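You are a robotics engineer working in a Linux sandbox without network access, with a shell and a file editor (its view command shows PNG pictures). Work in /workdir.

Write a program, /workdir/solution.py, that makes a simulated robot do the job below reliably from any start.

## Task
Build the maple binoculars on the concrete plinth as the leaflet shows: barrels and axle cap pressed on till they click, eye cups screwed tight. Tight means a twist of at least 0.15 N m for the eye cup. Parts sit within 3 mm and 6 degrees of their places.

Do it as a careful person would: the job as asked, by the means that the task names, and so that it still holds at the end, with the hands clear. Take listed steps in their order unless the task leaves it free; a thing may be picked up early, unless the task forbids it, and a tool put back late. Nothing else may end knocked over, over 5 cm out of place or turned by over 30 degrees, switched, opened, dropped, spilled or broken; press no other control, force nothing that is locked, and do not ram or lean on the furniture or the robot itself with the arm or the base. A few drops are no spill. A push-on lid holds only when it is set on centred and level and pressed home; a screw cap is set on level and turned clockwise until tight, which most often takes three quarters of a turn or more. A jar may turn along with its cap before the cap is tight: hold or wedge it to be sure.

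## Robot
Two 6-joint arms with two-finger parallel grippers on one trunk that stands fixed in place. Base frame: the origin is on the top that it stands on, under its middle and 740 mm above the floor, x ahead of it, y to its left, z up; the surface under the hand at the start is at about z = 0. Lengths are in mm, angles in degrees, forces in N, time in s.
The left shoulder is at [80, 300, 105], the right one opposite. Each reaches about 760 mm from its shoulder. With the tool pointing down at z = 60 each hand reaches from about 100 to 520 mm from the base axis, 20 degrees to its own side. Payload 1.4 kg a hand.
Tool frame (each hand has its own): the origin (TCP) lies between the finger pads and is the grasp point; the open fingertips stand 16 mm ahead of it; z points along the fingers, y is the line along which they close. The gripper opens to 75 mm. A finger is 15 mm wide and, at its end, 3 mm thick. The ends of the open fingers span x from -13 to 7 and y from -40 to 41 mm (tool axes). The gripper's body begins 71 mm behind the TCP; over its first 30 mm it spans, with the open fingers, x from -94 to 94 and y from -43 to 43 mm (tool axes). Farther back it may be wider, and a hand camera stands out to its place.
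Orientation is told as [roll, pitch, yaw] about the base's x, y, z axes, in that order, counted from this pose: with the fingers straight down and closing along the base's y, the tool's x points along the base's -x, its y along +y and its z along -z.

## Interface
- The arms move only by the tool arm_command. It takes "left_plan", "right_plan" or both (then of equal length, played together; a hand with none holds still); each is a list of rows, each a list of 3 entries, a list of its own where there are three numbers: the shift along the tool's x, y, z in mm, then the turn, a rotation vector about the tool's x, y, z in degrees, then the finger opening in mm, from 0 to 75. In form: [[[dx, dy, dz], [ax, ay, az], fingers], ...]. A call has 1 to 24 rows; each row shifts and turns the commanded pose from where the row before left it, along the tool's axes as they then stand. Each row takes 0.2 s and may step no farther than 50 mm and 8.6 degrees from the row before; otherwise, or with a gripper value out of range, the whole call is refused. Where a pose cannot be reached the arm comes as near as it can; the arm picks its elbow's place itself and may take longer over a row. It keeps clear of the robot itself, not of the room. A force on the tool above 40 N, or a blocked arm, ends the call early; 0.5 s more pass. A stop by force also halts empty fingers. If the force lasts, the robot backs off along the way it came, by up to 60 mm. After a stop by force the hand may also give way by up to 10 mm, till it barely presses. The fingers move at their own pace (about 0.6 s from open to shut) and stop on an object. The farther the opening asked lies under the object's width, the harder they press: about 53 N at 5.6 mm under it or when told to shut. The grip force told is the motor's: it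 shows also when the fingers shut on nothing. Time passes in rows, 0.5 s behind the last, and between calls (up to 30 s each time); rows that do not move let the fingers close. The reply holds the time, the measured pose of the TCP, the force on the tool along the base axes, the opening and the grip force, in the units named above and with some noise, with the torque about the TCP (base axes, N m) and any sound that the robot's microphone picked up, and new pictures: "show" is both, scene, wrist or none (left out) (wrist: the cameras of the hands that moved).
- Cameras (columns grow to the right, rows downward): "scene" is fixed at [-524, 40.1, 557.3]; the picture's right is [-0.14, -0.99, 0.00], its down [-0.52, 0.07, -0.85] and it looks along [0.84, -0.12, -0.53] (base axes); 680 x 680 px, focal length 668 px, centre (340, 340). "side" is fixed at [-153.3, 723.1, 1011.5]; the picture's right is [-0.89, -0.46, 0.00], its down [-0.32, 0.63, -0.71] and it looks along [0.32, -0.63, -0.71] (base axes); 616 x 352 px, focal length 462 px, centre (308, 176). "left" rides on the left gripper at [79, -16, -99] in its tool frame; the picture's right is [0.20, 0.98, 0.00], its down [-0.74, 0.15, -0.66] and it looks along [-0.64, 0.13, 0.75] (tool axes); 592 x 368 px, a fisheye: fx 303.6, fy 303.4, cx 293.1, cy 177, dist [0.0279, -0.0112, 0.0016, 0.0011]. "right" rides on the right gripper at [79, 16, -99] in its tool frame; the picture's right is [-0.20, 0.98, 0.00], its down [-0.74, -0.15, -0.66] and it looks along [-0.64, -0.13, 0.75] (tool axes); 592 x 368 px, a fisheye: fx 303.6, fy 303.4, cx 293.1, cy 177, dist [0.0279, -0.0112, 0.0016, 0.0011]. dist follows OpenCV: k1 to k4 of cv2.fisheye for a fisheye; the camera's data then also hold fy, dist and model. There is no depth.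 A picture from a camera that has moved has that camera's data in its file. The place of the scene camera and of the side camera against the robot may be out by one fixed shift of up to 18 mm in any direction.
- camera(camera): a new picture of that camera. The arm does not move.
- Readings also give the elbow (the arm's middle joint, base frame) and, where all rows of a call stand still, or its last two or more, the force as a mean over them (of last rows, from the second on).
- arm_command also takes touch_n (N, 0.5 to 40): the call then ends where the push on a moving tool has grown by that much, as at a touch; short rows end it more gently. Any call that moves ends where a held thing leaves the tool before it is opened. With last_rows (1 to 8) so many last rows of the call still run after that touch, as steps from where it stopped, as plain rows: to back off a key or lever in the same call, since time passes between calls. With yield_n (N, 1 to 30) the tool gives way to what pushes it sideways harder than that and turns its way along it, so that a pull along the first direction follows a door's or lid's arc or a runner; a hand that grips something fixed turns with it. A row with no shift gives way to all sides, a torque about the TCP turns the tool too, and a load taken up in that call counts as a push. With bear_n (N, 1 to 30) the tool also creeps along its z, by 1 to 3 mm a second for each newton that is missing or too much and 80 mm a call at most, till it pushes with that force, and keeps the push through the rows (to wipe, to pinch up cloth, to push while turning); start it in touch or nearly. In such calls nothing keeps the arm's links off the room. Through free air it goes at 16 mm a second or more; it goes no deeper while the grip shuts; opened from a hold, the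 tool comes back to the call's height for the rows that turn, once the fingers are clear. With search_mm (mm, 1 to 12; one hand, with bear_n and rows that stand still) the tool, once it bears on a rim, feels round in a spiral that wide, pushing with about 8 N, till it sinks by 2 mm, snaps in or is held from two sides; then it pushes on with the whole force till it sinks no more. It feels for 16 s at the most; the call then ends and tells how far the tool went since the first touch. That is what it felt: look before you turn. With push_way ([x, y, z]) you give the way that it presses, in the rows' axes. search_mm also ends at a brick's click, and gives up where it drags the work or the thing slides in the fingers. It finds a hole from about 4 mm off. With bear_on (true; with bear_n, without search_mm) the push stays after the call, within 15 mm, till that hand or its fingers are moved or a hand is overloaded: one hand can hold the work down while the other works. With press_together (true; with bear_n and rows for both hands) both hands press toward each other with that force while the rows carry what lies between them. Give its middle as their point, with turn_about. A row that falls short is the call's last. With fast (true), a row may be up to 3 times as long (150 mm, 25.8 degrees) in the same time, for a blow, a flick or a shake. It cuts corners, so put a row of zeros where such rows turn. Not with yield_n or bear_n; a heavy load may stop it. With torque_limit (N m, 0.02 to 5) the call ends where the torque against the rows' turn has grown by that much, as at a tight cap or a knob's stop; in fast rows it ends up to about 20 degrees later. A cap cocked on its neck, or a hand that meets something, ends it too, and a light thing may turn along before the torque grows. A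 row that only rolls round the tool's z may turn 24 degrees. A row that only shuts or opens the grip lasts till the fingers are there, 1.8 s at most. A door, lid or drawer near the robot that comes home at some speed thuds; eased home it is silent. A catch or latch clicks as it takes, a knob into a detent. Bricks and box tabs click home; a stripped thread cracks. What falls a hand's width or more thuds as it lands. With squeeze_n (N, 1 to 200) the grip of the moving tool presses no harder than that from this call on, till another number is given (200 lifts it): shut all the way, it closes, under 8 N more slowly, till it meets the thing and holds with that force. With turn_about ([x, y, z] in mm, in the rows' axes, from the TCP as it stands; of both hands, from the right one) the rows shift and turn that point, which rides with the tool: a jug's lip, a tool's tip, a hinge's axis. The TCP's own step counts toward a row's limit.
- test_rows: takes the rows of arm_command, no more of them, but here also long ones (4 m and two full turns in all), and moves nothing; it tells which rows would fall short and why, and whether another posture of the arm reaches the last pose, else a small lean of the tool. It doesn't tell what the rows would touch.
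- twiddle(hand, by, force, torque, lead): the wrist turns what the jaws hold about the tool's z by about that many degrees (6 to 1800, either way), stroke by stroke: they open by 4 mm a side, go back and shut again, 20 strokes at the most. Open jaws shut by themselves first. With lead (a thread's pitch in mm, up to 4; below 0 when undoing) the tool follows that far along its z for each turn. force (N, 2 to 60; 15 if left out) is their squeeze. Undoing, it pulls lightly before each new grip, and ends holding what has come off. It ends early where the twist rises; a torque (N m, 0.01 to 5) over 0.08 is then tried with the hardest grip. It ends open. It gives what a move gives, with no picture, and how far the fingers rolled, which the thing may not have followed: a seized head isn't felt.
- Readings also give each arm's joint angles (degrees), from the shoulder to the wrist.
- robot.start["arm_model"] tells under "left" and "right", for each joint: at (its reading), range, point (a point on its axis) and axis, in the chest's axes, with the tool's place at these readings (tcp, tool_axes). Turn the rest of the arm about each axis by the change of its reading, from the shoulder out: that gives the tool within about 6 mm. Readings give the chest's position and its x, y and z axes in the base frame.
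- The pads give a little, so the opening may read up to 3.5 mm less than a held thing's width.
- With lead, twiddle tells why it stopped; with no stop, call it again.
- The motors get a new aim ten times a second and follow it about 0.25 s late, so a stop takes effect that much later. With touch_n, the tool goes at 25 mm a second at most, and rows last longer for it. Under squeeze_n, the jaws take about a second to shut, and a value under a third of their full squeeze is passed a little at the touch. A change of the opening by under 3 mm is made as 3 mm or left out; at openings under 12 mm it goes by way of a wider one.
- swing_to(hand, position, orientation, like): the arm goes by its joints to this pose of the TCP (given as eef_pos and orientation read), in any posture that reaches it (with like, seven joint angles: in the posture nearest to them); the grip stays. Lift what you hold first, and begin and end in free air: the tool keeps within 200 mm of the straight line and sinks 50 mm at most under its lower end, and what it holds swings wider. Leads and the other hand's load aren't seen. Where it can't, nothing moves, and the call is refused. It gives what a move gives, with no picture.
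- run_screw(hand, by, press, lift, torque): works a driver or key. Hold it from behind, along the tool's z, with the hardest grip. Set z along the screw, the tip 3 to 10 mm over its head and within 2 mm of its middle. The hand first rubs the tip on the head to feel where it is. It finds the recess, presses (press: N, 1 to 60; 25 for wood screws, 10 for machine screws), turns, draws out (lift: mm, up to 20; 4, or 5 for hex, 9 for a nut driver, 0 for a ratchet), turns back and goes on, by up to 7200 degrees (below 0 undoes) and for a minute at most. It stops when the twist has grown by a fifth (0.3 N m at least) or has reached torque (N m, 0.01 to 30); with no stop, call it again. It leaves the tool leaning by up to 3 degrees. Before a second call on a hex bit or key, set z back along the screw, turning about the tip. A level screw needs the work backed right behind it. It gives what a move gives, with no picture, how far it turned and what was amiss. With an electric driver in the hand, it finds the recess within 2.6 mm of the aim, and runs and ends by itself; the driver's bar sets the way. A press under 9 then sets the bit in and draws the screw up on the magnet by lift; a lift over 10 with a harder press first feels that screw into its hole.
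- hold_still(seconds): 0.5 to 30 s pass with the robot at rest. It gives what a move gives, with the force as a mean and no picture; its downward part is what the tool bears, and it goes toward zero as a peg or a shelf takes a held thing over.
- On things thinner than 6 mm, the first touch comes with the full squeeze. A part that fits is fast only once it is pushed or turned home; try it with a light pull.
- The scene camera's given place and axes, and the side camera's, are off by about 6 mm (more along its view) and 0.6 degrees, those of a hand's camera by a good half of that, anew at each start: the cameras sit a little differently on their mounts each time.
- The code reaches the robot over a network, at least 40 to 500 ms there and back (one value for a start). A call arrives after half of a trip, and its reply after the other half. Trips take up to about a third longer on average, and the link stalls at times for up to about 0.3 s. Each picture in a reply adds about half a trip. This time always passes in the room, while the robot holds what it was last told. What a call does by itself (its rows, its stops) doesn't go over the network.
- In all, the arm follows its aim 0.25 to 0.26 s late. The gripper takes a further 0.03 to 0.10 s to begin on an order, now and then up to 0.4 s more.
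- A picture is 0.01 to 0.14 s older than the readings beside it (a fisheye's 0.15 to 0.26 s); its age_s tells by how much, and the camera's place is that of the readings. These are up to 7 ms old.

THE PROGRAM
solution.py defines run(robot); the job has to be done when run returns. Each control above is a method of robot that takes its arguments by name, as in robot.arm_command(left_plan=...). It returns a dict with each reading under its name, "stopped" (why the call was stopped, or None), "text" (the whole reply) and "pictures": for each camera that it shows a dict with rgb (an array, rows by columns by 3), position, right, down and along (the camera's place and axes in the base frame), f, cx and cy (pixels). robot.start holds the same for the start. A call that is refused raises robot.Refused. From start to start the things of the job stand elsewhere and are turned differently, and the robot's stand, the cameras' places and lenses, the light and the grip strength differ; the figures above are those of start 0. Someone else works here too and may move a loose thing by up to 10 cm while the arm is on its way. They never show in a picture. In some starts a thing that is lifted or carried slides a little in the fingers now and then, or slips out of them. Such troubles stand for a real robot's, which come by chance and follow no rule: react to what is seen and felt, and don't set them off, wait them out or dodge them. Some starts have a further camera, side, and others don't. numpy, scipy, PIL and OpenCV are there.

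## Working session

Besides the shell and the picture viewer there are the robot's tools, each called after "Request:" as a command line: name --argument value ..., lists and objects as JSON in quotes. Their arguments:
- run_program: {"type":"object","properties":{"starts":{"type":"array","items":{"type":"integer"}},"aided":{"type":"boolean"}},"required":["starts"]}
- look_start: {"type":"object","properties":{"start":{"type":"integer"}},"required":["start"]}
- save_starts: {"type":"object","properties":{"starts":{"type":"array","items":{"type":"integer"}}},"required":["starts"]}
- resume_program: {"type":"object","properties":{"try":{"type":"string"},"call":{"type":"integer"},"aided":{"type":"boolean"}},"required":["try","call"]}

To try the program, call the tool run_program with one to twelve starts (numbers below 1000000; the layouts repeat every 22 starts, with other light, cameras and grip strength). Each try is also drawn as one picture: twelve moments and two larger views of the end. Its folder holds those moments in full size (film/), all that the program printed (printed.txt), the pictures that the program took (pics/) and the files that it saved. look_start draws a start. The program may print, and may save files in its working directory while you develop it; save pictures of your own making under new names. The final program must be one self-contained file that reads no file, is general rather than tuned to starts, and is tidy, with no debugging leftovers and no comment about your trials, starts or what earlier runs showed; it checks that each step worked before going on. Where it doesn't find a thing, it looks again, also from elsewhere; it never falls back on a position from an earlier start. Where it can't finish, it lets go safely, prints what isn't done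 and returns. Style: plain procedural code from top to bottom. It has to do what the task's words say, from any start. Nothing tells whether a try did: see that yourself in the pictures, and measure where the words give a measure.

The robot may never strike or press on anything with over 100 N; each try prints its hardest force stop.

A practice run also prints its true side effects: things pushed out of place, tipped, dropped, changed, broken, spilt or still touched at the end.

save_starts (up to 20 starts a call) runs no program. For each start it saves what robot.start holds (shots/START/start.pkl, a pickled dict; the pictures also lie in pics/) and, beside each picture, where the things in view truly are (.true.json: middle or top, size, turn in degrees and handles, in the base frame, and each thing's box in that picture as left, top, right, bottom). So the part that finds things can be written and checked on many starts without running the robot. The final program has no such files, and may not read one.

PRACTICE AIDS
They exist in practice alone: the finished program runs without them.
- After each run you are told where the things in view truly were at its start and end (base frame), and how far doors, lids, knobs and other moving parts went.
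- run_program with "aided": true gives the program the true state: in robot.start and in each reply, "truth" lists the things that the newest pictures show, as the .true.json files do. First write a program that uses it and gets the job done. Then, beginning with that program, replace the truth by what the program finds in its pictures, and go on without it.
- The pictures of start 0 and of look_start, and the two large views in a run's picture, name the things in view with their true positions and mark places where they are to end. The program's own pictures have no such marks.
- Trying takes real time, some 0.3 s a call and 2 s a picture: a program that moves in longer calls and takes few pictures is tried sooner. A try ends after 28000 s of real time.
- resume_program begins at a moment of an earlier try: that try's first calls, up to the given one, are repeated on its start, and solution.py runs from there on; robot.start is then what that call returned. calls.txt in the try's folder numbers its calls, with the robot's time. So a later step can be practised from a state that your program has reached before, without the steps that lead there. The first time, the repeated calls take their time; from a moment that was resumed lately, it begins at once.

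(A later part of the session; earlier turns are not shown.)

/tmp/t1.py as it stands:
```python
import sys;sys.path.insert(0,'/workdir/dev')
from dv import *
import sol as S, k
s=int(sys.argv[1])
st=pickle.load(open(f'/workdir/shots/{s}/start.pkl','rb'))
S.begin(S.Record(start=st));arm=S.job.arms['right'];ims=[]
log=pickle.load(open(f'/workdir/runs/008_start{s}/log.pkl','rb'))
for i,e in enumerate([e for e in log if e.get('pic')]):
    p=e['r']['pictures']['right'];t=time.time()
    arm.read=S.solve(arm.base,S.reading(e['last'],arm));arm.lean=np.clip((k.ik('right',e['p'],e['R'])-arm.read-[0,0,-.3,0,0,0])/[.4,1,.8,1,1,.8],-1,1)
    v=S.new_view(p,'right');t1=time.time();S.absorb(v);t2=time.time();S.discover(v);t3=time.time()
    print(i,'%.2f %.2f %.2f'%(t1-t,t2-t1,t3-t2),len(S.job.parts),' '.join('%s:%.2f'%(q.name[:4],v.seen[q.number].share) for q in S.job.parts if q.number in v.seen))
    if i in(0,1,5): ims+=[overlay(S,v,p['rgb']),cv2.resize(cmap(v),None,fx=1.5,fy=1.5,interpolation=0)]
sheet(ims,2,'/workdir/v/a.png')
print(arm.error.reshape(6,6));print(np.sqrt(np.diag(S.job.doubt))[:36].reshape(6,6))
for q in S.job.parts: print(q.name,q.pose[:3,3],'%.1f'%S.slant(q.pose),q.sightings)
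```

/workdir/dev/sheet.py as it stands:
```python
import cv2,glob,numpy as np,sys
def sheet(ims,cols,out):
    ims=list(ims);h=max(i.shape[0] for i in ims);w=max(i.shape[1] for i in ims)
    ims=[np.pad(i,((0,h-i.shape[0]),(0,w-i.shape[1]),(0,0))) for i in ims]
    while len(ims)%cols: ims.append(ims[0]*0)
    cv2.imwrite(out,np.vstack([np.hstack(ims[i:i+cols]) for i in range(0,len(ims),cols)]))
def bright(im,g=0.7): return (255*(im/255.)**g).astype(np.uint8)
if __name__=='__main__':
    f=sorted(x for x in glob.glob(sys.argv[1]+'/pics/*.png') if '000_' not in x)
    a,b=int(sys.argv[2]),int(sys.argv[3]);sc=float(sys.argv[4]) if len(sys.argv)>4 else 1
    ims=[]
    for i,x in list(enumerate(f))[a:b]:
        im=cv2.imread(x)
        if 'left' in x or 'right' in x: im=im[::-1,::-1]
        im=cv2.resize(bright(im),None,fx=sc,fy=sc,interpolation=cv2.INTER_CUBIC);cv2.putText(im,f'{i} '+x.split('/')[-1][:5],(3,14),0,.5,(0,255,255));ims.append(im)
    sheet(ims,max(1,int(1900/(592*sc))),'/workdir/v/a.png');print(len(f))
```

```bash
cd /workdir; cat src/6_survey.py; cat build.py; cat /tmp/off.py; cat dev/replay.py
```

```text
# ---------------------------------------------------------------- the table

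CELL = 8
CELL_AXES = np.arange(-300, 1100, CELL), np.arange(-1000, 900, CELL)
CELLS = grid(*CELL_AXES, [0])
MAP_SHAPE = tuple(len(axis) for axis in CELL_AXES)


def cell_colours(view, z=0):
    """The colour that each cell of the table shows at the height z (-1 if it is not in view), and its pixel."""
    pixels = project(view, apply(inv(view.pose), CELLS + z * UP))
    open_to = within(view, pixels, 2) & (sample(view.hand, pixels) == 0)
    return np.where(open_to, sample(view.colours, pixels).astype(int), -1), pixels


def bare_cells(view):
    colours, pixels = cell_colours(view)
    plain = cv2.erode((view.colours == COLOUR_INDEX["table"]).astype(np.uint8), np.ones((3, 3)))
    return (colours >= 0) & (sample(plain, pixels) > 0) & (norm(CELLS - view.pose[:3, 3], axis=1) < 4 * view.pose[2, 3])


def table_sides(views):
    """The sides of the outline round all the table top that the pictures show."""
    bare = np.any([bare_cells(view) for view in views], 0).reshape(MAP_SHAPE).astype(np.uint8)
    _, labels, sizes, _ = cv2.connectedComponentsWithStats(cv2.morphologyEx(bare, cv2.MORPH_OPEN, np.ones((4, 4))))
    return ConvexHull(CELLS[((labels > 0) & (sizes[labels, 4] > 0.1 * sizes[1:, 4].max())).ravel(), :2]).equations


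def map_table(views, fixed):
    """The table's sides that face away from the robot count as walls. The coarser fixed cameras only add its back."""
    walls = np.array([side for side in table_sides(views) if side[0] > -0.3])
    sides = np.vstack([walls, table_sides(views + fixed)])
    job.inland = -(CELLS[:, :2] @ sides[:, :2].T + sides[:, 2]).max(1)
    job.walls = walls * [1, 1, -1] - [0, 0, 5]


def board_pose(x, y, yaw):
    return shift(x, y) @ turn(2, yaw) @ turn(1, BOARD_LEAN)


def find_leaflet(views):
    """Places the leaflet's board, wholly on the table, where the pictures show white on it and bare table round its foot."""
    def evidence(z):
        white, bare = np.zeros((2, len(CELLS)), np.float32)
        for view in views:
            colours, pixels = cell_colours(view, z)
            bright = np.log(sample(view.tone[..., 1], pixels)) > view.light + 0.25
            white += (colours > 0) & (colours <= COLOUR_INDEX["concrete"]) & bright
            bare += colours == COLOUR_INDEX["table"]
        white, bare = white.reshape(MAP_SHAPE), bare.reshape(MAP_SHAPE)
        return np.minimum(white, 3) / 3 - 3 * np.minimum(bare, 2) / 2, np.minimum(bare, 1)

    across = np.linspace(-0.48, 0.48, 13) * BOARD_WIDTH
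    probes = [(evidence(z)[0], grid([z * np.tan(BOARD_LEAN * DEG) + 4], across)) for z in (10, 60, 120, 190, 250)]
    around = np.vstack([grid([-8, -24], across), grid([10, 40], np.array([-1, 1]) * (BOARD_WIDTH / 2 + 12))])
    probes.append((evidence(0)[1], around))
    probes.append((np.minimum(job.inland, 0).reshape(MAP_SHAPE), grid([0, 150], across[[0, -1]])))
    best = (-np.inf, None)
    for yaw in np.arange(-80, 80, 1.5):
        score = np.zeros(MAP_SHAPE, np.float32)
        for image, points in probes:
            for step in np.round(points @ turn(2, yaw)[:2, :2].T / CELL).astype(int):
                score += np.roll(image, -step, (0, 1))
        if score.max() > best[0]:
            best = (score.max(), (*CELLS[score.argmax(), :2], yaw))
    x, y, yaw = best[1]
    job.leaflet = [fixture(BOARD, board_pose(x, y, yaw)), fixture(STAND, shift(x, y) @ turn(2, yaw))]


def free_room(ignore=None):
    """How far each cell of the table top lies from its edge and from all that stands on it."""
    room, top = job.inland.copy(), job.inland > 0
    for thing in job.parts + job.fixtures + job.leaflet:
        if not thing.holder and thing is not ignore:
            for z in (5, 25):
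                room[top] = np.minimum(room[top], distance_to(thing.form.layers, apply(inv(thing.pose), CELLS[top] + z * UP)))
    return room


def label_sign(views):
    """How plainly the pictures show the red label on the plinth's -y side (above 0) or on its +y side."""
    plinth, total = named("plinth")[0], 0
    for view, side in itertools.product(views, (-1, 1)):
        place_camera(view)
        pose, redness = seen_pose(view, plinth), []
        for along in (np.arange(-18, 19, 4), np.r_[-70:-39:6, 40:71:6]):
            points = grid(along, [side * 45.4], (13, 16, 19))
            pixels = project(view, apply(pose, points[in_sight(view, plinth, pose, points)]))
            if len(pixels) > 12:
                tone = sample(view.tone, pixels)
                redness.append(np.percentile(np.log(tone[:, 0] / tone[:, 1]), 60))
        eye = inv(pose)[:3, 3]
        if len(redness) == 2 and side * unit(eye)[1] > 0.3:
            total -= side * np.clip((redness[0] - redness[1] - 0.1) / 0.1, -1, 2) * min(1, 300 / norm(eye))
    return total


# ---------------------------------------------------------------- looking round

def outlook(arm, azimuth, radius, z, tilt, aside=0, roll=0):
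    """Postures with the hand at a place round the arm's base. Angles count towards the robot's middle."""
    inward = -np.sign(arm.base[1, 3])
    hand = turn(1, -np.asarray(tilt)) @ DOWN @ turn(0, inward * np.asarray(aside)) @ turn(2, inward * np.asarray(roll))
    hand[..., 0, 3], hand[..., 2, 3] = radius, z
    return solve(np.eye(4), turn(2, inward * np.asarray(azimuth)) @ hand)


def park(arm):
    """Draws the arm back over its own base."""
    rests = outlook(arm, np.array([0, 20, -20, -40]), 150, 165, 5)
    arm.rest = rests[np.argmax(np.minimum(clearance(arm, rests, 75), 20))]
    if np.abs(arm.rest - posture(arm)).max() > 3:
        travel(arm, arm.rest)


def draw_back(arm):
    """The first move, when nothing is known of the room: straight back towards the base."""
    arm.rest = np.r_[posture(arm)[0], outlook(arm, 0, 150, 165, 5)[1:]]
    free_move(arm, between(posture(arm), arm.rest))


def look_round(arm):
    """Pictures from close to the arm's base, turned every way so that its errors show. A wall may stand on its outer side."""
    views = []
    for place in ((40, 190, 190, 20, 10, 15), (80, 200, 200, 25, -10, 10), (35, 215, 230, 35, 15, 40),
                  (20, 165, 170, 10, -15, -30), (-5, 210, 220, 30, 0, -20), (0, 170, 170, 10, 15, 55)):
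        goal = outlook(arm, *place)
        if slack(arm, goal) > 2 and clearance(arm, goal[None], 75)[0] > 5:
            travel(arm, goal)
            views.append(look(arm, searching=True))
    park(arm)
    return views


def study(views):
    """Makes a new map of the parts from these pictures. Gives the length of the edges that agree with it."""
    for part in list(job.parts):
        forget(part)
    for view in views + views:
        read_view(view)
    return sum(fit.length for view in views for fit in view.seen.values())


def calibrate(arm, views):
    """Learns an arm's errors on a map of its own. The first picture sways the outcome, so several are tried."""
    outcomes = []
    for first in range(3):
        arm.error = ERROR_MEAN.copy()
        set_doubt(arm.slot, ERROR_SPREAD)
        outcomes.append((study(views[first:] + views[:first]), arm.error, job.doubt[arm.slot, arm.slot].copy()))
    for part in list(job.parts):
        forget(part)
    _, arm.error, doubt = max(outcomes, key=lambda outcome: outcome[0])
    job.doubt[arm.slot, arm.slot] = 3 * doubt


def survey():
    """Learns each arm's errors, then makes one map from all the pictures."""
    views = []
    for arm in job.arms.values():
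        draw_back(arm)
    for arm in job.arms.values():
        own = look_round(arm)
        calibrate(arm, own)
        views += own
    study(views)
    fixed = [new_view(picture, name) for name, picture in job.robot.start["pictures"].items() if name not in job.arms]
    map_table(views, fixed)
    find_leaflet(views)
    job.surveyed = True
    search(views + fixed)
    if "plinth" in lacking():
        raise Trouble("the plinth is not to be found")
    face_label(views)


def face_label(views):
    """Turns the plinth's axes so that the label is on its -y side, with more pictures if need be."""
    plinth = named("plinth")[0]
    for x, y in ((0, 90), (0, -90), (60, 60), (-60, -60), (60, -60), (-60, 60)):
        if abs(label_sign(views)) > 1.5:
            break
        views = views + look_over(np.exp(-norm(CELLS - apply(plinth.pose, np.array([x, y, 0])), axis=1) / 15))
    if abs(label_sign(views)) < 0.5:
        raise Trouble("the plinth's label is not to be seen")
    plinth.pose = plinth.pose @ turn(2, 0 if label_sign(views) > 0 else 180)


def best_outlooks(weights, views):
    """Arms and free postures, away from these views, from which a picture shows most of the weighted cells well."""
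    chosen = job.random.choice(len(CELLS), 200, p=weights / weights.sum())
    found = []
    for arm in job.arms.values():
        places = grid(np.arange(-75, 110, 15), np.arange(130, 660, 55), (125, 170, 230), (-15, 5, 25, 45), (0,), (-45, 0, 45))
        goals = outlook(arm, *places.T)
        goals = goals[slack(arm, goals) > 4]
        tools = tool_pose(arm, goals)
        gain = well_seen(arm.view, apply(inv(tools @ mount(arm)), CELLS[chosen])).sum(1)
        gain *= tools[:, 1, 3] * np.sign(arm.base[1, 3]) > -60
        for view in views:
            gain *= 1 - 0.7 * np.exp(-(norm((tools @ mount(arm) - view.pose)[:, :3, 3], axis=1) / 60) ** 2)
        gain /= 1 + np.abs((goals - posture(arm)) / STRIDE).max(1) / 60 + 0.5 * (arm is not job.working)
        order = np.argsort(-gain)[:400]
        order = order[(clearance(arm, goals[order], 75) > 25) & (lowest(arm, goals[order]) > TALLEST_PART + 15)][:4]
        found += [(gain[i], arm, goals[i]) for i in order]
    return [entry[1:] for entry in sorted(found, key=lambda entry: -entry[0])]


def look_over(weights, views=()):
    """Takes a new picture of the weighted cells. Gives a list of that view, or an empty one if no arm gets there."""
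    for arm, goal in best_outlooks(weights, views):
        try:
            take_over(arm)
            arm.opening = 75.0
            travel(arm, goal)
        except Trouble:
            continue
        return [look(arm, searching=True)]
    return []


def well_seen(view, seen):
    """How good a picture gives of points in the camera's axes, from 0 to 1."""
    pixels = project(view, seen)
    open_to = within(view, pixels, 25) & (sample(cv2.dilate(view.hand, np.ones((31, 31))), pixels) == 0)
    return open_to * np.clip((400 - norm(seen, axis=-1)) / 150, 0, 1)


def hints(view):
    """How strongly each cell is suggested by a patch of about the size and colour of a lacking part."""
    strength = np.zeros(len(CELLS))
    for patch in patches(view, lacking())[0]:
        spot = on_level(view, patch.pixel, 8)
        size = np.sqrt(patch.area / np.pi) * norm(spot - view.pose[:3, 3]) / view.focal[0]
        if any(SHAPES[name].colour == patch.colour and 0.35 < size / SHAPES[name].size < 1.3 for name in lacking()):
            strength += np.exp(-(norm(CELLS - spot, axis=1) / 25) ** 2)
    return strength


def search(views, near=None, tries=25):
    """Looks where the pictures hint at a part or have not shown bare table, till no part is lacking."""
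    interest = np.ones(len(CELLS)) if near is None else 0.01 + np.exp(-(norm(CELLS[:, :2] - near[:2], axis=1) / 120) ** 2)
    interest *= np.min([norm(CELLS - arm.base[:3, 3], axis=1) for arm in job.arms.values()], 0) < 760
    hinted = [(view, hints(view)) for view in views if lacking()]
    for view in views:
        interest *= np.where(bare_cells(view), 0.05 if view.arm else 0.3, 1)
    for _ in range(tries):
        if not lacking():
            return
        weights = (interest + 30 * sum(strength for _, strength in hinted)) * (free_room() > 15)
        sought = lacking()
        for view in look_over(weights, [old for old, _ in hinted]):
            left = np.where(bare_cells(view), 0.03, 1 - 0.7 * well_seen(view, apply(inv(view.pose), CELLS)))
            interest *= left
            hinted = [(old, strength * left * (lacking() == sought or hints(old) > 0.01)) for old, strength in hinted]
            hinted.append((view, 0.3 * left * hints(view)))


def take_over(arm):
    """Gets the other arm out of the way of this one."""
    if job.working is not arm:
        park(other_arm(arm))
    job.working = arm
#!/usr/bin/env python3
# usage: build.py [devtail.py]  -> solution.py (and dev/sol.py without the tail)
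import glob,sys
src=''.join(open(f).read() for f in sorted(glob.glob('/workdir/src/[0-9]*.py')))
open('/workdir/dev/sol.py','w').write(src)
if len(sys.argv)>1:
    if sys.argv[1]=='final': open('/workdir/solution.py','w').write(src)
    else: open('/workdir/solution.py','w').write(src+''.join('\n\n'+open(f).read() for f in sys.argv[1:]))
print(len(src.split('\n')),'lines')
import numpy as np,cv2;import sys,os,time;sys.path.insert(0,'/workdir/dev');os.makedirs('/tmp/w',exist_ok=True);os.chdir('/tmp/w')
import sol as S,hooks,types
H=hooks.install(vars(S),types.SimpleNamespace(start={},Refused=KeyError));hooks.out=print;H.out=print
exec(open('/tmp/off.py').read())
from dv import *
import types
def restore(f):
    """State just before the look stored in f; gives the view (not absorbed) and the rgb."""
    d=pickle.load(open(f,'rb'));arm=S.job.arms[d['arm']];arm.strain=d['strain'];arm.width=d['width']
    for n,e in d['errors'].items(): S.job.arms[n].error=e.copy();S.job.arms[n].mount=d['mounts'][n]
    S.job.doubt=d['doubt'].astype(float)
    S.job.parts[:]=[types.SimpleNamespace(**{**p,'form':S.SHAPES[p['name']],'holder':p['holder'] and S.job.arms[p['holder']]}) for p in d['parts']]
    rgb=cv2.imdecode(d['png'],1);v=S.new_view(dict(d['pic'],rgb=rgb),d['arm']);arm.read=v.read;S.place_camera(v)
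    return v,rgb
def load_any(run):
    H.load(sorted(glob.glob(f'/workdir/runs/{run}*/st/*'))[-1].split('/runs/')[1]);S.job.table_colour={}
def pics(run): return sorted(glob.glob(f'/workdir/runs/{run}*/ov/*.pkl'))
```

```bash
cd /workdir; cat src/3_see.py
```

```text
# ---------------------------------------------------------------- pictures

# Log red/green and log blue/green, counted from those of the table top.
COLOURS = {"table": (0, 0), "grey": (0.16, 0.12), "concrete": (0.2, -0.04), "maple": (0.31, -0.13),
           "walnut": (0.52, -0.21), "red": (1.1, 0.02), "blue": (-0.45, 0.6), "brass": (0.42, -0.8),
           "floor": (-0.05, 0.22)}
COLOUR_INDEX = {name: i for i, name in enumerate(list(COLOURS) + ["black"])}


def picture_pose(picture):
    left, _, right = np.linalg.svd(np.array([picture["right"], picture["down"], picture["along"]]).T)
    pose = shift(*picture["position"])
    pose[:3, :3] = left @ right
    return pose


def table_tone(tones, camera):
    """The table top as this camera shows it: the greenest large area, unless a greener one has been seen before."""
    greenness = np.array([-1, -0.75, 0])
    lit, smooth = tones[..., 2] > 3.8, cv2.medianBlur(tones, 5) @ greenness
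    table = lit & (smooth >= np.percentile(smooth[lit], 92))
    for _ in range(3):
        own = np.median(tones[table], 0)
        off = norm(tones[..., :2] - own[:2], axis=-1)
        table = lit & (off < off[lit].min() + 0.08)
    before = job.table_colour.setdefault(camera, own)
    if table.mean() > 0.1 and (own - before) @ greenness > -0.06:
        job.table_colour[camera] = own
    return job.table_colour[camera]


def colour_map(rgb, camera):
    """Names each pixel's colour. The table top is the reference, which takes out the camera's cast."""
    light = np.log(cv2.GaussianBlur(rgb.astype(np.float32), (0, 0), 1.0) + 6)
    tones = np.dstack([light[..., 0] - light[..., 1], light[..., 2] - light[..., 1], light[..., 1]])
    red, blue, green = np.moveaxis(tones - table_tone(tones, camera), -1, 0)
    names = np.argmin([(red - a) ** 2 + (blue - b) ** 2 for a, b in COLOURS.values()], 0).astype(np.uint8)
    names[(names <= COLOUR_INDEX["concrete"]) & (names > 0) & (green < -0.35)] = COLOUR_INDEX["black"]
    names[(names == 0) & (green < -1.1)] = COLOUR_INDEX["black"]
    return names


def new_view(picture, camera):
    rgb = np.asarray(picture["rgb"])
    view = Record(focal=np.array([picture["f"], picture.get("fy", picture["f"])]),
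                  centre=np.array([picture["cx"], picture["cy"]]), dist=picture.get("dist"),
                  limit=np.array(rgb.shape[1::-1]) - 1, pose=picture_pose(picture), arm=job.arms.get(camera),
                  tone=cv2.GaussianBlur(rgb.astype(np.float32) + 6, (0, 0), 0.5),
                  colours=colour_map(rgb, camera), light=job.table_colour[camera][2],
                  hand=np.zeros(rgb.shape[:2], np.uint8), seen={})
    if view.arm:
        view.read = solve(view.arm.base, view.pose @ inv(view.arm.mount)) - GIVE * view.arm.strain
        view.width = view.arm.width
        for side, piece in HAND_PIECES:
            corners = apply(inv(mount(view.arm)) @ shift(y=side * view.width / 2), piece.corners)
            between = np.linspace(corners[:, None], corners[None], 7).reshape(-1, 3)
            paint(view.hand, project(view, between[between[:, 2] > 1]))
        view.hand = cv2.dilate(view.hand, np.ones((7, 7)))
    return view


def fisheye_gain(view, angle):
    return 1 + np.polyval(list(view.dist)[::-1] + [0], angle ** 2)


def project(view, points):
    """The pixels of points that are given in the camera's axes."""
    if view.dist is None:
        scale = 1 / np.maximum(points[..., 2], 1)
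    else:
        off = np.hypot(points[..., 0], points[..., 1]) + 1e-9
        angle = np.arctan2(off, points[..., 2])
        scale = angle * fisheye_gain(view, np.minimum(angle, 1.5)) / off
    return points[..., :2] * scale[..., None] * view.focal + view.centre


def on_level(view, pixels, z):
    """Where the pixels' rays meet the height z; far away for rays that do not go down."""
    flat = (np.asarray(pixels, float) - view.centre) / view.focal
    off = norm(flat, axis=-1, keepdims=True)
    angle = np.arctan(off)
    if view.dist is not None:
        for _ in range(5):
            angle = off / fisheye_gain(view, angle)
    ray = np.concatenate([unit(flat) * np.sin(angle), np.cos(angle)], -1) @ view.pose[:3, :3].T
    return view.pose[:3, 3] + ray * np.abs(view.pose[2, 3] - z) / np.maximum(-ray[..., 2:], 0.01)


def within(view, pixels, border=0):
    return ((pixels >= border) & (pixels <= view.limit - border)).all(-1)


def sample(image, pixels):
    x, y = (np.clip(pixels[..., i] + 0.5, 0, image.shape[1 - i] - 1).astype(int) for i in (0, 1))
    return image[y, x]


def paint(mask, pixels):
    cv2.fillConvexPoly(mask, cv2.convexHull(np.round(pixels * 8).astype(np.int32)), 1, shift=3)


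def silhouette(view, hulls, pose):
    """The mask of a shape at this pose in the camera's axes."""
    mask = np.zeros_like(view.hand)
    for hull in hulls:
        paint(mask, project(view, apply(pose, hull)))
    return mask


# ---------------------------------------------------------------- what a picture should show

def place_camera(view):
    """Updates the view's pose, and how that pose depends on the arm's errors."""
    arm = view.arm
    poses = chain(true_base(arm), view.read + joint_error(arm, view.read))
    view.pose = poses[6] @ mount(arm)
    joints = jacobian(poses, view.pose[:3, 3])
    view.by_error = np.hstack([lever(view.pose[:3, 3] - true_base(arm)[:3, 3]), joints, joints * loads(view.read),
                               joints, block_diag(poses[6, :3, :3], poses[6, :3, :3])])


def world_pose(part):
    """A held part's pose is kept in the axes of that hand's camera."""
    return tool_pose(part.holder) @ mount(part.holder) @ part.pose if part.holder else part.pose


def seen_pose(view, part):
    return part.pose if part.holder and part.holder is view.arm else inv(view.pose) @ world_pose(part)


def seen_by_state(view, part):
    """How the part's pose in the camera's axes depends on the filter's state."""
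    matrix = np.zeros((6, len(job.doubt)))
    if part.holder:
        matrix[:, part.slot] = np.eye(6)
    else:
        axes = block_diag(view.pose[:3, :3].T, view.pose[:3, :3].T)
        matrix[:, part.slot] = axes
        matrix[:, view.arm.slot] = -axes @ lever(part.pose[:3, 3] - view.pose[:3, 3]) @ view.by_error
    return matrix


def edges(form, eye):
    """A shape's rims and the lines where its sides turn away from the eye: points, sharp corners, and tangents.

    The tangents' length is the points' weight. It is less where two faces meet in view, as there the light decides,
    and well rounded corners count only where they are part of the outline.
    """
    corners, along, faces, chamfers = form.rims
    to_side, to_flat = ((eye - corners) * faces[:, 0]).sum(1)[:, None], ((eye - corners) * faces[:, 1]).sum(1)[:, None]
    outer = to_side * to_flat < 0
    rim = corners - chamfers * np.where(outer & (np.abs(to_side) > np.abs(to_flat)), faces[:, 0], faces[:, 1])
    plain = (outer | (chamfers < 0.65))[:, 0]
    points, tangents = [], [(along * np.where(outer, 1, 0.4))[plain]]
    for layer in form.layers:
        foot, rise, grow = outline(layer, layer.r0), layer.z1 - layer.z0, layer.r1 - layer.r0
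        facing = ((eye[:2] - foot) * AROUND).sum(1) > grow / rise * (eye[2] - layer.z0)
        count = int(rise / 2)
        for i in np.flatnonzero(facing != np.roll(facing, 1)):
            along = np.r_[AROUND[i] * grow, rise] / count
            points.append(np.r_[foot[i], layer.z0] + (np.arange(count)[:, None] + 0.5) * along)
            tangents.append(np.tile(along, (count, 1)))
    return np.vstack([rim[plain]] + points), np.vstack([corners[plain]] + points), np.vstack(tangents)


def behind_layers(layers, points, eye, margin):
    """Which points the layers, grown by the margin, hide from the eye."""
    way = eye - points
    way[np.abs(way) < 1e-6] = 1e-6
    start = 0.5 / norm(way, axis=1)
    flat = (way[:, :2] ** 2).sum(1)
    hidden = np.zeros(len(points), bool)
    for layer in layers:
        ends = (np.array([[layer.z0 + 0.1], [layer.z1 - 0.1]]) - points[:, 2]) / way[:, 2]
        enter, leave = np.maximum(ends.min(0), start), np.minimum(ends.max(0), 1)
        closest = [((x - points[:, 0]) * way[:, 0] - points[:, 1] * way[:, 1]) / flat for x in {layer.x0, layer.x1}]
        across = [(layer.x0 - points[:, 0]) / way[:, 0], -points[:, 1] / way[:, 1]]
        steps = np.minimum(np.maximum([enter, leave] + across + closest, enter), leave)
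        on = points + steps[..., None] * way
        blocked = (enter < leave) & (side_distance(layer, on).min(0) < margin)
        for x, radius in layer.holes:
            blocked &= np.hypot(on[:2, :, 0] - x, on[:2, :, 1]).max(0) > radius - margin
        hidden |= blocked
    return hidden


def behind_hand(arm, width, points):
    """Which points, given in the camera's axes, the hand hides."""
    hidden = np.zeros(len(points), bool)
    for side, piece in HAND_PIECES:
        camera = shift(y=-side * width / 2) @ mount(arm)
        room = 1.0 - piece.faces[:, 3] - piece.faces[:, :3] @ camera[:3, 3]
        rate = points @ camera[:3, :3].T @ piece.faces[:, :3].T + 1e-9
        enter = np.where(rate < 0, room / rate, 0).max(1)
        hidden |= enter < np.where(rate > 0, room / rate, 1).min(1).clip(max=1)
    return hidden


def in_sight(view, part, pose, points):
    """Which points of a part, at this pose in the camera's axes, the picture shows."""
    seen = apply(pose, points)
    keep = within(view, project(view, seen), 4)
    keep[keep] = ~behind_layers(part.form.layers, points[keep], inv(pose)[:3, 3], -0.15)
    keep[keep] = ~behind_hand(view.arm, view.width, seen[keep])
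    middle = apply(pose, part.form.middle)
    for other in job.parts + job.leaflet[:1]:
        if other is part or not keep.any():
            continue
        other_pose = seen_pose(view, other)
        centre = apply(other_pose, other.form.middle)
        along = np.clip(centre @ middle / (middle @ middle), 0, 1)
        if norm(centre - along * middle) < other.form.size + part.form.size:
            back = inv(other_pose)
            keep[keep] = ~behind_layers(other.form.layers, apply(back, seen[keep]), back[:3, 3], 0.5)
    return keep


def visible_edges(view, part, pose):
    points, corners, tangents = edges(part.form, inv(pose)[:3, 3])
    keep = in_sight(view, part, pose, corners)
    return points[keep], tangents[keep]


# ---------------------------------------------------------------- matching edges

def crossing(view, pose, points, tangents):
    """For edge points: pixel, direction across the edge, length in pixels, and pixels across per step of the pose."""
    seen, along = apply(pose, points), tangents @ pose[:3, :3].T
    normal = unit(np.cross(seen, along))
    pixels, across, ahead = project(view, np.stack([seen, seen + 0.1 * normal, seen + 0.1 * along]))
    rate = 10 * norm(across - pixels, axis=1)[:, None]
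    by_step = rate * np.c_[normal, np.cross(seen - pose[:3, 3], normal) * DEG]
    return pixels, unit(across - pixels), 10 * norm(ahead - pixels, axis=1), by_step


def contrast(tone, pixels, across):
    """How strongly brightness and colour change across the edge at these pixels (points x samples x 2)."""
    along = across[:, None, ::-1] * [1, -1]
    change = 0
    for aside, sign in itertools.product((-0.7, 0.7), (-0.5, 0.5)):
        at = (pixels + aside * along + sign * across[:, None]).astype(np.float32)
        light = cv2.remap(tone, at, None, cv2.INTER_LINEAR, borderMode=cv2.BORDER_REPLICATE)
        change = change + sign * light
    grey = change.mean(-1, keepdims=True)
    return np.sqrt((grey[..., 0] ** 2 + 2 * ((change - grey) ** 2).sum(-1)) / (4 * light.mean((1, 2))[:, None]))


def nearest_edge(view, pixels, across, reach):
    """How far across each point the likeliest edge lies, and how strong it is."""
    offsets = np.arange(-reach - 0.5, reach + 0.51, 0.5)
    strength = contrast(view.tone, pixels[:, None] + across[:, None] * offsets[:, None], across)
    left, here, right = strength[:, :-2], strength[:, 1:-1], strength[:, 2:]
    peaks = here * (here >= left) * (here > right)
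    best = (np.arange(len(pixels)), (peaks * np.exp(-(offsets[1:-1] / reach) ** 2)).argmax(1))
    fine = 0.25 * (left - right)[best] / np.minimum((left - 2 * here + right)[best], -1e-6)
    return offsets[1:-1][best[1]] + np.clip(fine, -0.25, 0.25), peaks[best]


def best_shift(view, pixels, across, doubt, reach):
    """The shift in the picture that lays the edge points best on edges."""
    some = slice(None, None, len(pixels) // 100 + 1)
    shifts = grid(*[np.linspace(-reach, reach, int(min(2 * reach + 1, 51)))] * 2)
    unlikely = ((shifts @ inv(doubt + np.eye(2))) * shifts).sum(1)
    shifts, unlikely = shifts[unlikely < 14], unlikely[unlikely < 14]
    strength = contrast(view.tone, pixels[some, None] + shifts, across[some])
    return shifts[(np.minimum(strength, 0.45).mean(0) * (1 - 0.015 * unlikely)).argmax()]


def match(view, part, pose, doubt, farthest=45):
    """Fits the part's edges to the picture, from a pose in the camera's axes that has this covariance.

    Gives the fitted pose and how many pixels the edges have moved, the picture's evidence as information
    and pull, and the share and length of the edges found.
    """
    points, tangents = visible_edges(view, part, pose)
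    if len(points) < 12:
        return None
    pixels, across, length, by_step = crossing(view, pose, points, tangents)
    if length.sum() < 30:
        return None
    step, reaches = np.zeros(6), (2.5, 1.5, 1.5)
    loose = np.sqrt(((by_step @ doubt) * by_step).sum(1).max())
    if loose > 1.0:
        middle = apply(pose, points.mean(0))
        moves = (project(view, middle + np.eye(3)) - project(view, middle)).T @ lever(middle - pose[:3, 3])[:3]
        spread_px = moves @ doubt @ moves.T
        found = best_shift(view, pixels, across, spread_px, min(3 * loose, farthest))
        gain = doubt @ moves.T @ inv(spread_px + 0.3 * np.eye(2))
        warp = np.sqrt(((by_step @ (doubt - gain @ moves @ doubt)) * by_step).sum(1).mean())
        step, reaches = gain @ found, [reach for reach in (10, 8, 6, 5) if reach < 2.5 * warp] + [4, 3, 2.5, 2, 1.5, 1.5]
    for reach in reaches:
        pixels, across, length, by_step = crossing(view, nudge(pose, step), points, tangents)
        offset, strength = nearest_edge(view, pixels, across, reach)
        weight = np.minimum(length / 3, 1) * np.clip((strength - 0.12) / 0.5, 0, 1) / 0.4 ** 2
        wanted, miss = offset + by_step @ step, offset
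        for scale in (reach / 2, reach / 3, reach / 4):
            weighed = by_step.T * weight / (1 + (miss / scale) ** 2)
            information, pull = weighed @ by_step, weighed @ wanted
            step = np.linalg.solve(np.eye(6) + doubt @ information, doubt @ pull)
            miss = wanted - by_step @ step
    good = (np.abs(miss) < np.maximum(0.7, 0.4 * norm(by_step[:, :3], axis=1))) & (strength > 0.2)
    return Record(pose=nudge(pose, step), information=information, pull=pull,
                  share=length[good].sum() / length.sum(), length=length[good].sum(),
                  moved=np.sqrt(np.average((by_step @ step) ** 2, weights=length)))


def colour_share(view, part, pose, colour):
    """The share of the part's open surface that shows this colour."""
    mask = cv2.erode(silhouette(view, part.form.body, pose), np.ones((3, 3))) > view.hand
    return np.mean(view.colours[mask] == COLOUR_INDEX[colour]) if mask.sum() > 15 else np.nan


# ---------------------------------------------------------------- the filter

def correct(by_state, information, pull):
    """One Kalman update of the arms' errors and the parts' poses."""
    shared = job.doubt @ by_state.T
    gain = shared @ inv(np.eye(len(pull)) + information @ by_state @ shared)
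    change = gain @ pull
    job.doubt -= gain @ information @ shared.T
    job.doubt = (job.doubt + job.doubt.T) / 2
    for arm in job.arms.values():
        arm.error = arm.error + change[arm.slot]
    for part in job.parts:
        part.pose = nudge(part.pose, change[part.slot])


def set_doubt(slot, spreads):
    job.doubt[slot, :] = job.doubt[:, slot] = 0
    job.doubt[slot, slot] = np.diag(np.square(spreads))


def looseness(part, spreads):
    """The covariance of a part's pose for these spreads along and about the table's axes."""
    axes = world_pose(part)[:3, :3] @ part.pose[:3, :3].T
    spin = part.pose[:3, 2] * (part.form.period == 0)
    factor = block_diag(axes.T, (np.eye(3) - np.outer(spin, spin)) @ axes.T) * spreads
    return factor @ factor.T


def add_doubt(part, spreads):
    job.doubt[part.slot, part.slot] += looseness(part, spreads)


def reset_doubt(part, spreads):
    set_doubt(part.slot, np.zeros(6))
    add_doubt(part, spreads)


def evidence(view, part, fit):
    """A fit's information and pull, allowing for the bias that blur gives to the edges of small things."""
    ray = apply(fit.pose, part.form.middle)
    pixel = norm(ray) / view.focal[0]
    bias = block_diag(np.eye(3) * (0.05 + 0.2 * pixel) ** 2 + np.outer(ray, ray) * (0.15 * pixel / part.form.size) ** 2,
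                      np.eye(3) * (0.3 * pixel / part.form.size / DEG) ** 2)
    damping = inv(np.eye(6) + fit.information @ bias)
    return damping @ fit.information, damping @ fit.pull


def use_fit(view, part, fit):
    correct(seen_by_state(view, part), *evidence(view, part, fit))
    place_camera(view)
    view.seen[part.number] = fit


def try_part(view, part, farthest=45):
    by_state = seen_by_state(view, part)
    return match(view, part, seen_pose(view, part), by_state @ job.doubt @ by_state.T, farthest)


def in_picture(view, part):
    middle = apply(seen_pose(view, part), part.form.middle)
    return norm(middle) < 40 * part.form.size and within(view, project(view, middle), -300 * part.form.size / norm(middle))


SLIP = [0.7, 0.7, 3, 3, 3, 1]  # how a part may slide in the fingers


def follow_held(view, part):
    """Keeps the pose that a held part had when it was gripped, unless the picture plainly shows that it has slid."""
    own = job.doubt[part.slot, part.slot]
    loose = own + looseness(part, SLIP)
    fit = match(view, part, part.pose, loose)
    if not fit:
        return
    kept, hand = part.pose, inv(mount(part.holder)) @ PINCH
    for angle in (-12, 12, -25, 25) if fit.share < 0.6 else ():
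        pose = hand @ turn(1, angle) @ inv(hand) @ kept
        other = match(view, part, pose, loose)
        if other and other.share > max(fit.share + 0.15, 0.65):
            part.pose, fit = pose, other
    if fit.share > 0.45:
        information, pull = evidence(view, part, fit)
        gains = [pull @ doubt @ np.linalg.solve(np.eye(6) + information @ doubt, pull) for doubt in (own, loose)]
        view.seen[part.number] = fit
        if part.pose is not kept or gains[1] - gains[0] > 12 and fit.moved > 1:
            add_doubt(part, SLIP)
            use_fit(view, part, fit)


def try_nearby(view, part, fit):
    """A part that fits badly may have been shifted or turned a little, a built one within its play. Gives the better fit."""
    by_state, kept = seen_by_state(view, part), part.pose
    spreads, share, length = ([1.5, 1.5, 0, 0.3, 0.3, 3], 0.85, 120) if part.built else ([4, 4, 0, 0, 0, 8], 0.65, 0)
    doubt = by_state @ job.doubt @ by_state.T + by_state[:, part.slot] @ looseness(part, spreads) @ by_state[:, part.slot].T
    for angle in (0, -18, 18) if part.form.period and not part.built else (0,):
        pose = nudge(kept, np.r_[0, 0, 0, 0, 0, angle])
        other = match(view, part, inv(view.pose) @ pose, doubt)
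        if other and other.share > max(fit.share + 0.15, share) and other.length > length:
            part.pose, fit = pose, other
    if part.pose is not kept:
        add_doubt(part, spreads)
    return fit


def absorb(view):
    """Matches the known parts in a hand's picture, the plainest first. Gives the loose ones that fit badly, and how."""
    arm = view.arm
    arm.error[JITTER] = 0
    set_doubt(slice(arm.slot.start + JITTER.start, arm.slot.start + JITTER.stop), ERROR_SPREAD[JITTER])
    place_camera(view)
    view.seen, doubted = {}, []
    if held_by(arm):
        follow_held(view, held_by(arm))
    for part in sorted(job.parts, key=lambda part: norm(seen_pose(view, part)[:3, 3]) / part.form.size):
        fit = not part.holder and in_picture(view, part) and try_part(view, part)
        if not fit:
            continue
        if fit.share < 0.72 and job.surveyed:
            fit = try_nearby(view, part, fit)
        if fit.share > 0.5 and not colour_share(view, part, fit.pose, "table") > 0.6:
            use_fit(view, part, fit)
        if not part.built and (fit.share < 0.75 or part.number not in view.seen):
            doubted.append((part, fit.share))
    return doubted
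```

```bash
cd /workdir; ls runs/048_start132 runs/048_start132/pics | head -20; ls runs/048_start132/pics | sed -n 1,400p | grep -E '^4[4-7]' | grep png; cat /tmp/s1.py; cat dev/t1.py; sed -n 1,200p dev/hooks.py
```

```text
runs/048_start132:
calls.txt
film
film.png
pics
printed.txt
solution.py

runs/048_start132/pics:
000_left.json
000_left.png
000_right.json
000_right.png
000_scene.json
000_scene.png
000_side.json
000_side.png
008_right.json
008_right.png
011_right.json
import sys,glob,cv2,numpy as np;sys.path.insert(0,'/workdir/dev')
from sheet import *
run,a,b,sc=sys.argv[1],int(sys.argv[2]),int(sys.argv[3]),float(sys.argv[4])
f=sorted([x for x in glob.glob('/workdir/runs/'+run+'/pics/*.png') if a<=int(x.split('/')[-1].split('_')[0])<=b],key=lambda x:int(x.split('/')[-1].split('_')[0]))
ims=[]
for x in f:
    im=cv2.resize(bright(cv2.imread(x)[::-1,::-1]),None,fx=sc,fy=sc,interpolation=cv2.INTER_AREA);cv2.putText(im,x.split('/')[-1][:6],(3,14),0,.5,(0,255,255));ims.append(im)
sheet(ims,max(1,int(1900/(592*sc))),'/tmp/a.png');print(len(f))
_run=run
def run(robot):
    import sys,time;sys.path.insert(0,'/workdir/dev');import hooks
    H=hooks.install(globals(),robot)
    try: _run(H.P)
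    except hooks.Budget as e: print(e)
    except Exception: hooks.out(hooks.traceback.format_exc());print(hooks.traceback.format_exc()[-160:])
    H.snap('end');H.finish()
"""Development hooks: wraps functions of the solution's namespace for logging. Not part of the final program."""
import sys,pickle,time,json,os,traceback;sys.path.insert(0,'/workdir/dev')
from dv import *
import types,builtins
class Budget(BaseException): pass
class NS:
    def __init__(s,g): s.__dict__=g
def out(*a): print(*a,file=open('log.txt','a'))
class Proxy:
    def __init__(s,robot): s._r=robot;s.start=robot.start;s.n=0;s.pics=0;s.clock=robot.start.get('clock',0);s.last=robot.start;s.rgb=None;s.notes=[];s.truth=None
    def __getattr__(s,name):
        f=getattr(s._r,name)
        if name=='Refused': return f
        def call(**kw):
            s.n+=1
            try: r=f(**kw)
            except Exception as e: out('   #%d %s REFUSED %s'%(s.n,name,e));s.notes.append('#%d refused %s'%(s.n,str(e)[:80]));raise
            pickle.dump((s.n,name,kw,{k:v for k,v in r.items() if k!='pictures'}),open('log.pkl','ab'))
            if 'clock' in r: s.clock=r['clock'];s.last=r
            if name=='camera': s.pics+=1;s.pic=list(r['pictures'].values())[0];s.rgb=s.pic['rgb'];s.truth=r.get('truth')
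            ex=[l for l in r['text'].split('\n') if l and not l.startswith(('left_','right_','clock','chest','right joints','left joints','picture','Picture','truth','stops so far'))]
            if name not in('camera',) and (ex or r['stopped']):
                t='#%d %s %s'%(s.n,r['stopped'] or '',' | '.join(ex)[:300]);out('   !!',t)
                if ('leant' in t or r['stopped']) and 'torque grew' not in t: s.notes.append(t[:70])
            return r
        return call
SKIP=('robot','mishaps')
def install(g,robot,save=True,trace=()):
    S=NS(g);P=Proxy(robot);t0=time.time();H=types.SimpleNamespace(S=S,P=P,tag='',looks=0,verbose=True,out=out,depth=0)
    def say(*a): out('[%d]'%P.n+' '*H.depth,*a)
    H.say=say
    def snap(name):
        d={k:v for k,v in vars(S.job).items() if k not in SKIP}
        forms={id(v):k for k,v in list(S.SHAPES.items())+[(k,v) for k,v in g.items() if isinstance(v,types.SimpleNamespace) and hasattr(v,'layers')]}
        class Pk(pickle.Pickler):
            def persistent_id(s,o): return forms.get(id(o))
        os.makedirs('st',exist_ok=True);Pk(open(f'st/{P.n:04d}_{name}.pkl','wb')).dump((P.n,d))
    H.snap=snap
    def load(path):
        class Un(pickle.Unpickler):
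            def persistent_load(s,k): return S.SHAPES.get(k) or g[k]
        n,d=Un(open(glob.glob('/workdir/runs/'+path+'*')[0],'rb')).load();vars(S.job).clear();vars(S.job).update(d);S.job.robot=P;P.n=n;S.job.mishaps=(S.Trouble,P.Refused,ValueError,IndexError,TypeError)
        for t in S.job.fixtures+S.job.leaflet: t.built=True
        for t in S.job.steps: vars(t).setdefault('meant',None)
        if S.job.steps: vars(S.job).setdefault('base',S.job.steps[0].bed)
        for k,v in dict(tried=[],last_grip=np.eye(4),last_place=None,planned=[],heard='',missed=[]).items(): vars(S.job).setdefault(k,v)
        for a in S.job.arms.values():
            a.balls=S.hand_balls(a.mount[:3,3]);vars(a).setdefault('rows',99);vars(a.view).setdefault('doubted',{})
            if hasattr(a,'lead') and len(a.lead)==4: a.aim=None;del a.lead
            if not hasattr(a,'lead'): a.lead=S.LEAD_MEAN.copy();a.lead_doubt=np.diag(S.LEAD_SPREAD.ravel()**2);a.sent=None if a.aim is None else S.chain(a.base,a.aim)[6];a.kick=np.array([S.KICK,S.KICK])
    H.load=load
    def resume():
        def miss(p):
            run,name=p.split('/st/');r=[x[3] for x in log(run) if x[0]<=int(name[:4]) and 'right_joint angles' in x[3]][-1]
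            return sum(np.abs(np.subtract(r[k],robot.start[k])).sum() for k in('right_joint angles','left_joint angles'))
        p=min(open('/workdir/dev/resume.txt').read().split(),key=miss);out('resumed',p,miss(p));load(p);S.take_readings(robot.start)
    H.resume=resume
    look=g['look']
    def look2(arm,*a,**k):
        H.looks+=1
        if P.n>H.max_calls: raise Budget('dev calls')
        if save:
            pre=dict(arm=arm.name,strain=arm.strain,width=arm.width,errors={n:a_.error.copy() for n,a_ in S.job.arms.items()},doubt=S.job.doubt.astype(np.float32),call=P.n+1,
                     parts=[{**vars(p),'form':None,'holder':p.holder and p.holder.name} for p in S.job.parts],mounts={n:a_.mount for n,a_ in S.job.arms.items()})
        h=S.held_by(arm);hp=h and h.pose
        v=look(arm,*a,**k)
        if save:
            os.makedirs('ov',exist_ok=True);pre['pic']={k:x for k,x in P.pic.items() if k!='rgb'};pre['png']=cv2.imencode('.png',P.rgb)[1];pre['truth']=P.truth
            pickle.dump(pre,open('ov/%04d.pkl'%P.n,'wb'))
            im=overlay(S,v,P.rgb,1.5);cv2.putText(im,'%d %s %s'%(P.n,arm.name,H.tag),(3,14),0,.5,(0,255,255));cv2.imwrite('ov/%04d.jpg'%P.n,im,[1,90])
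        t=''
        if h:
            M=np.kron(np.eye(2),S.mount(arm)[:3,:3]);t='HELD lost'
            if h.number in v.seen: t='HELD %d%% step %s'%(100*v.seen[h.number].share,M@S.gap(hp,v.seen[h.number].pose))+(' SLID' if S.norm(S.gap(hp,h.pose))>1e-9 else '')
        if H.verbose: say('look',arm.name[0],len(S.job.parts),t,' '.join('%s%d:%.0f'%(q.name.split()[-1][:3],q.number,100*v.seen[q.number].share) for q in S.job.parts if q.number in v.seen and (q.built or q.number==0 or S.norm(v.seen[q.number].pose[:3,3])<200)))
        return v
    g['look']=look2
    def parts():
        for q in sorted(S.job.parts,key=lambda q:q.name): w=S.world_pose(q);out('   ',q.number,q.name,w[:3,3],'slant %.1f'%S.slant(w),'yaw %.0f'%S.heading(w[:,2 if S.slant(w)>45 else 0]),'built'*q.built)
    H.parts=parts
    def wrap(name,before=None,after=None,snapshot=False):
        if name not in g: return
        f=g[name]
        def w(*a,**k):
            if snapshot: snap(name)
            if before: say(name,before(*a,**k))
            H.depth+=1
            try: r=f(*a,**k)
            finally: H.depth-=1
            if after: say(name,'->',after(r,*a,**k))
            return r
        g[name]=w
    H.wrap=wrap
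    def rel(arm):
        p=S.held_by(arm);st=getattr(H,'step',None)
        if not p or not st: return ''
        pl,d=S.seat(st);e=S.gap(pl,S.world_pose(p));w=S.world_pose(p);A=cam_axes(arm,pl)
        return 'al/ac %s over-top %.1f over-seat %.1f tilt %s yaw %.1f F %s w %.1f'%(A@e[:2],e[2]-d,e[2],A@w[:2,2]/S.DEG,S.off_seat(p,st)[3],P.last[arm.name+'_force'],arm.width)
    def cam_axes(arm,pl):
        u=S.unit((pl-S.tool_pose(arm)@S.mount(arm))[:2,3]);return np.array([u,[-u[1],u[0]]])
    H.rel=rel
    def st(arm,step,*a,**k): H.step=step;H.tag=step.name;return step.name
    def pk(grip):
        arm,part=grip.arm,grip.part;H.tag='pick '+part.name;H.step=None;T=part.pose@grip.tool
        return '%s %s%d at %s slant %.0f w %.0f cost %.1f tilt %.0f q %s -> %s slant %.0f q %s'%(arm.name,part.name,part.number,part.pose[:2,3].round(),S.slant(part.pose),grip.width,grip.cost,-np.arcsin(T[2,0])/S.DEG,S.solve(S.true_base(arm),T).round(),grip.goal[:3,3].round(),S.slant(grip.goal),S.solve(S.true_base(arm),grip.goal@grip.tool).round())
    wrap('pick',pk,lambda r,grip:'width %.1f in hand off plan %s'%(grip.arm.width,S.gap(S.inv(grip.tool),S.in_hand(grip.part))),True)
    wrap('move_nearer',lambda step,part:part.name,lambda r,step,part:'%s %s slant %.1f'%(r,part.pose[:3,3],S.slant(part.pose)),True)
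    wrap('carry_out',lambda step:'=== %d %s cpu %.0f real %.0f'%(step.number,step.name,time.process_time(),time.time()-t0),lambda r,step:'PLACED %s %s slant %.1f'%(step.name,S.off_seat(step.part,step),S.slant(step.part.pose)) if r else '',True)
    wrap('push_along',lambda p:'%s %s'%(p.part.name,p.part.pose[:2,3]),lambda r,p:'F %s'%P.last[S.job.working.name+'_force'],True)
    H.push=lambda r:r and '%s cost %.0f tip %s track %s q %s tilt %.0f'%(r.arm.name,r.cost,((r.part.pose@r.tool@[.7,0,16,1])[:3]-r.part.pose[:3,3]).round(),r.track[:2].round(),S.solve(S.true_base(r.arm),r.part.pose@r.tool).round(),180-S.slant(r.part.pose@r.tool));wrap('best_push',None,lambda r,part:H.push(r));wrap('level_out',None,lambda r,arm,goal:rel(arm))
    wrap('best_move',None,lambda r,step,part:r and 'cost %.1f onward %.1f'%(r.cost,r.onward_cost))
    f_anchor=g['anchor']
    def anchor(arm):
        q=arm.told.copy();st=arm.strain.copy();f_anchor(arm)
        if S.norm(arm.told-q)>.35: say('anchor moved',arm.told-q,'strain',st,'->',arm.strain)
    g['anchor']=anchor
    wrap('label_sign',None,lambda r,v:'%.1f'%r)
    wrap('screw_tight',lambda p:'',None,True);wrap('best_stroke',None,lambda r,p:'%s tilt %d yaws %s cost %.1f'%(r.arm.name,r.tilt,r.yaws[[0,-1]],r.cost))
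    wrap('turn_through',None,lambda r,arm,p:'%s Tz %s w %.1f grip %s z %.2f'%(r,[x for n,x in H.tz if n>=P.n-H.since(arm)],arm.width,P.last[arm.name+'_grip_force'],[S.off_seat(s.part,s)[2] for s in S.job.steps if s.part][-1]))
    H.tz=[];f_cmd=g['command'];H.t0=0
    def command(arm,aims,*a,**k):
        if 'torque_limit' in k: H.tz=[]
        r=f_cmd(arm,aims,*a,**k);H.tz.append((P.n,r[arm.name+'_wrist_torque'][2]));return r
    g['command']=command;H.since=lambda arm:999
    wrap('find_on_guides',None,lambda r,arm,step,part:'%.2f %s'%(r,S.off_seat(part,step)));wrap('finish',lambda:'')
    wrap('search',lambda *a,**k:str(S.lacking()));wrap('set_aside',lambda a:'',None,True);wrap('survey',None,lambda r:(H.parts(),'')[1])
    H.budget=10;H.max_calls=2000
    def print2(*a):
        say('PRINT',*a);builtins.print(P.n,*a)
        if sys.exc_info()[1] is not None and not isinstance(sys.exc_info()[1],S.Trouble): out(traceback.format_exc())
        if 'Trying again' in str(a[0]):
            H.budget-=1
            if H.budget==0: raise Budget('dev budget')
    g['print']=print2
    wrap('put_on',st,None,True)
    wrap('engage',st,lambda r,arm,*a,**k:rel(arm),True)
    wrap('line_up',None,lambda r,arm,step,spin,o:'PECK want %s got %s yaw %.2f %.2f'%(*[cam_axes(arm,S.seat(step)[0])@S.seat(step)[0][:2,:2]@x[:2] for x in(o,r)],o[3],r[3]))
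    for n in('dip','slide_home','press'): wrap(n,None,lambda r,arm,*a,**k:rel(arm)+' %s'%(r or ''))
    f_settle=g['settle']
    def settle(arm,point,goal,weights,*a,**k):
        n=P.n;m0=S.gap(S.tool_pose(arm)@point,goal);r=f_settle(arm,point,goal,weights,*a,**k)
        say('settle %d steps'%(P.n-n),m0,'->',S.gap(S.tool_pose(arm)@point,goal),'%.1f'%r);return r
    g['settle']=settle
    f_inch=g['inch']
    def inch(arm,change,*a,**k):
        q=arm.read.copy();kk=arm.kick.copy();r=f_inch(arm,change,*a,**k)
        pickle.dump((P.n,H.tag,q,kk,change,arm.read-q,arm.lead.copy()),open('inch.pkl','ab'));return r
    g['inch']=inch
    f_amend=g['amend']
    def amend(arm,now,goal,weights):
        q=arm.read.copy();f_amend(arm,now,goal,weights)
        if H.verbose>1: say('  amend',S.gap(now,goal),'%.1f'%S.norm(weights@S.gap(now,goal)),'dq',arm.read-q)
    g['amend']=amend;H.step=None
    def finish():
        builtins.print('calls',P.n,'looks',H.looks,'real %.0f cpu %.0f'%(time.time()-t0,time.process_time()),P.notes[:4])
    H.finish=finish
    return H
```

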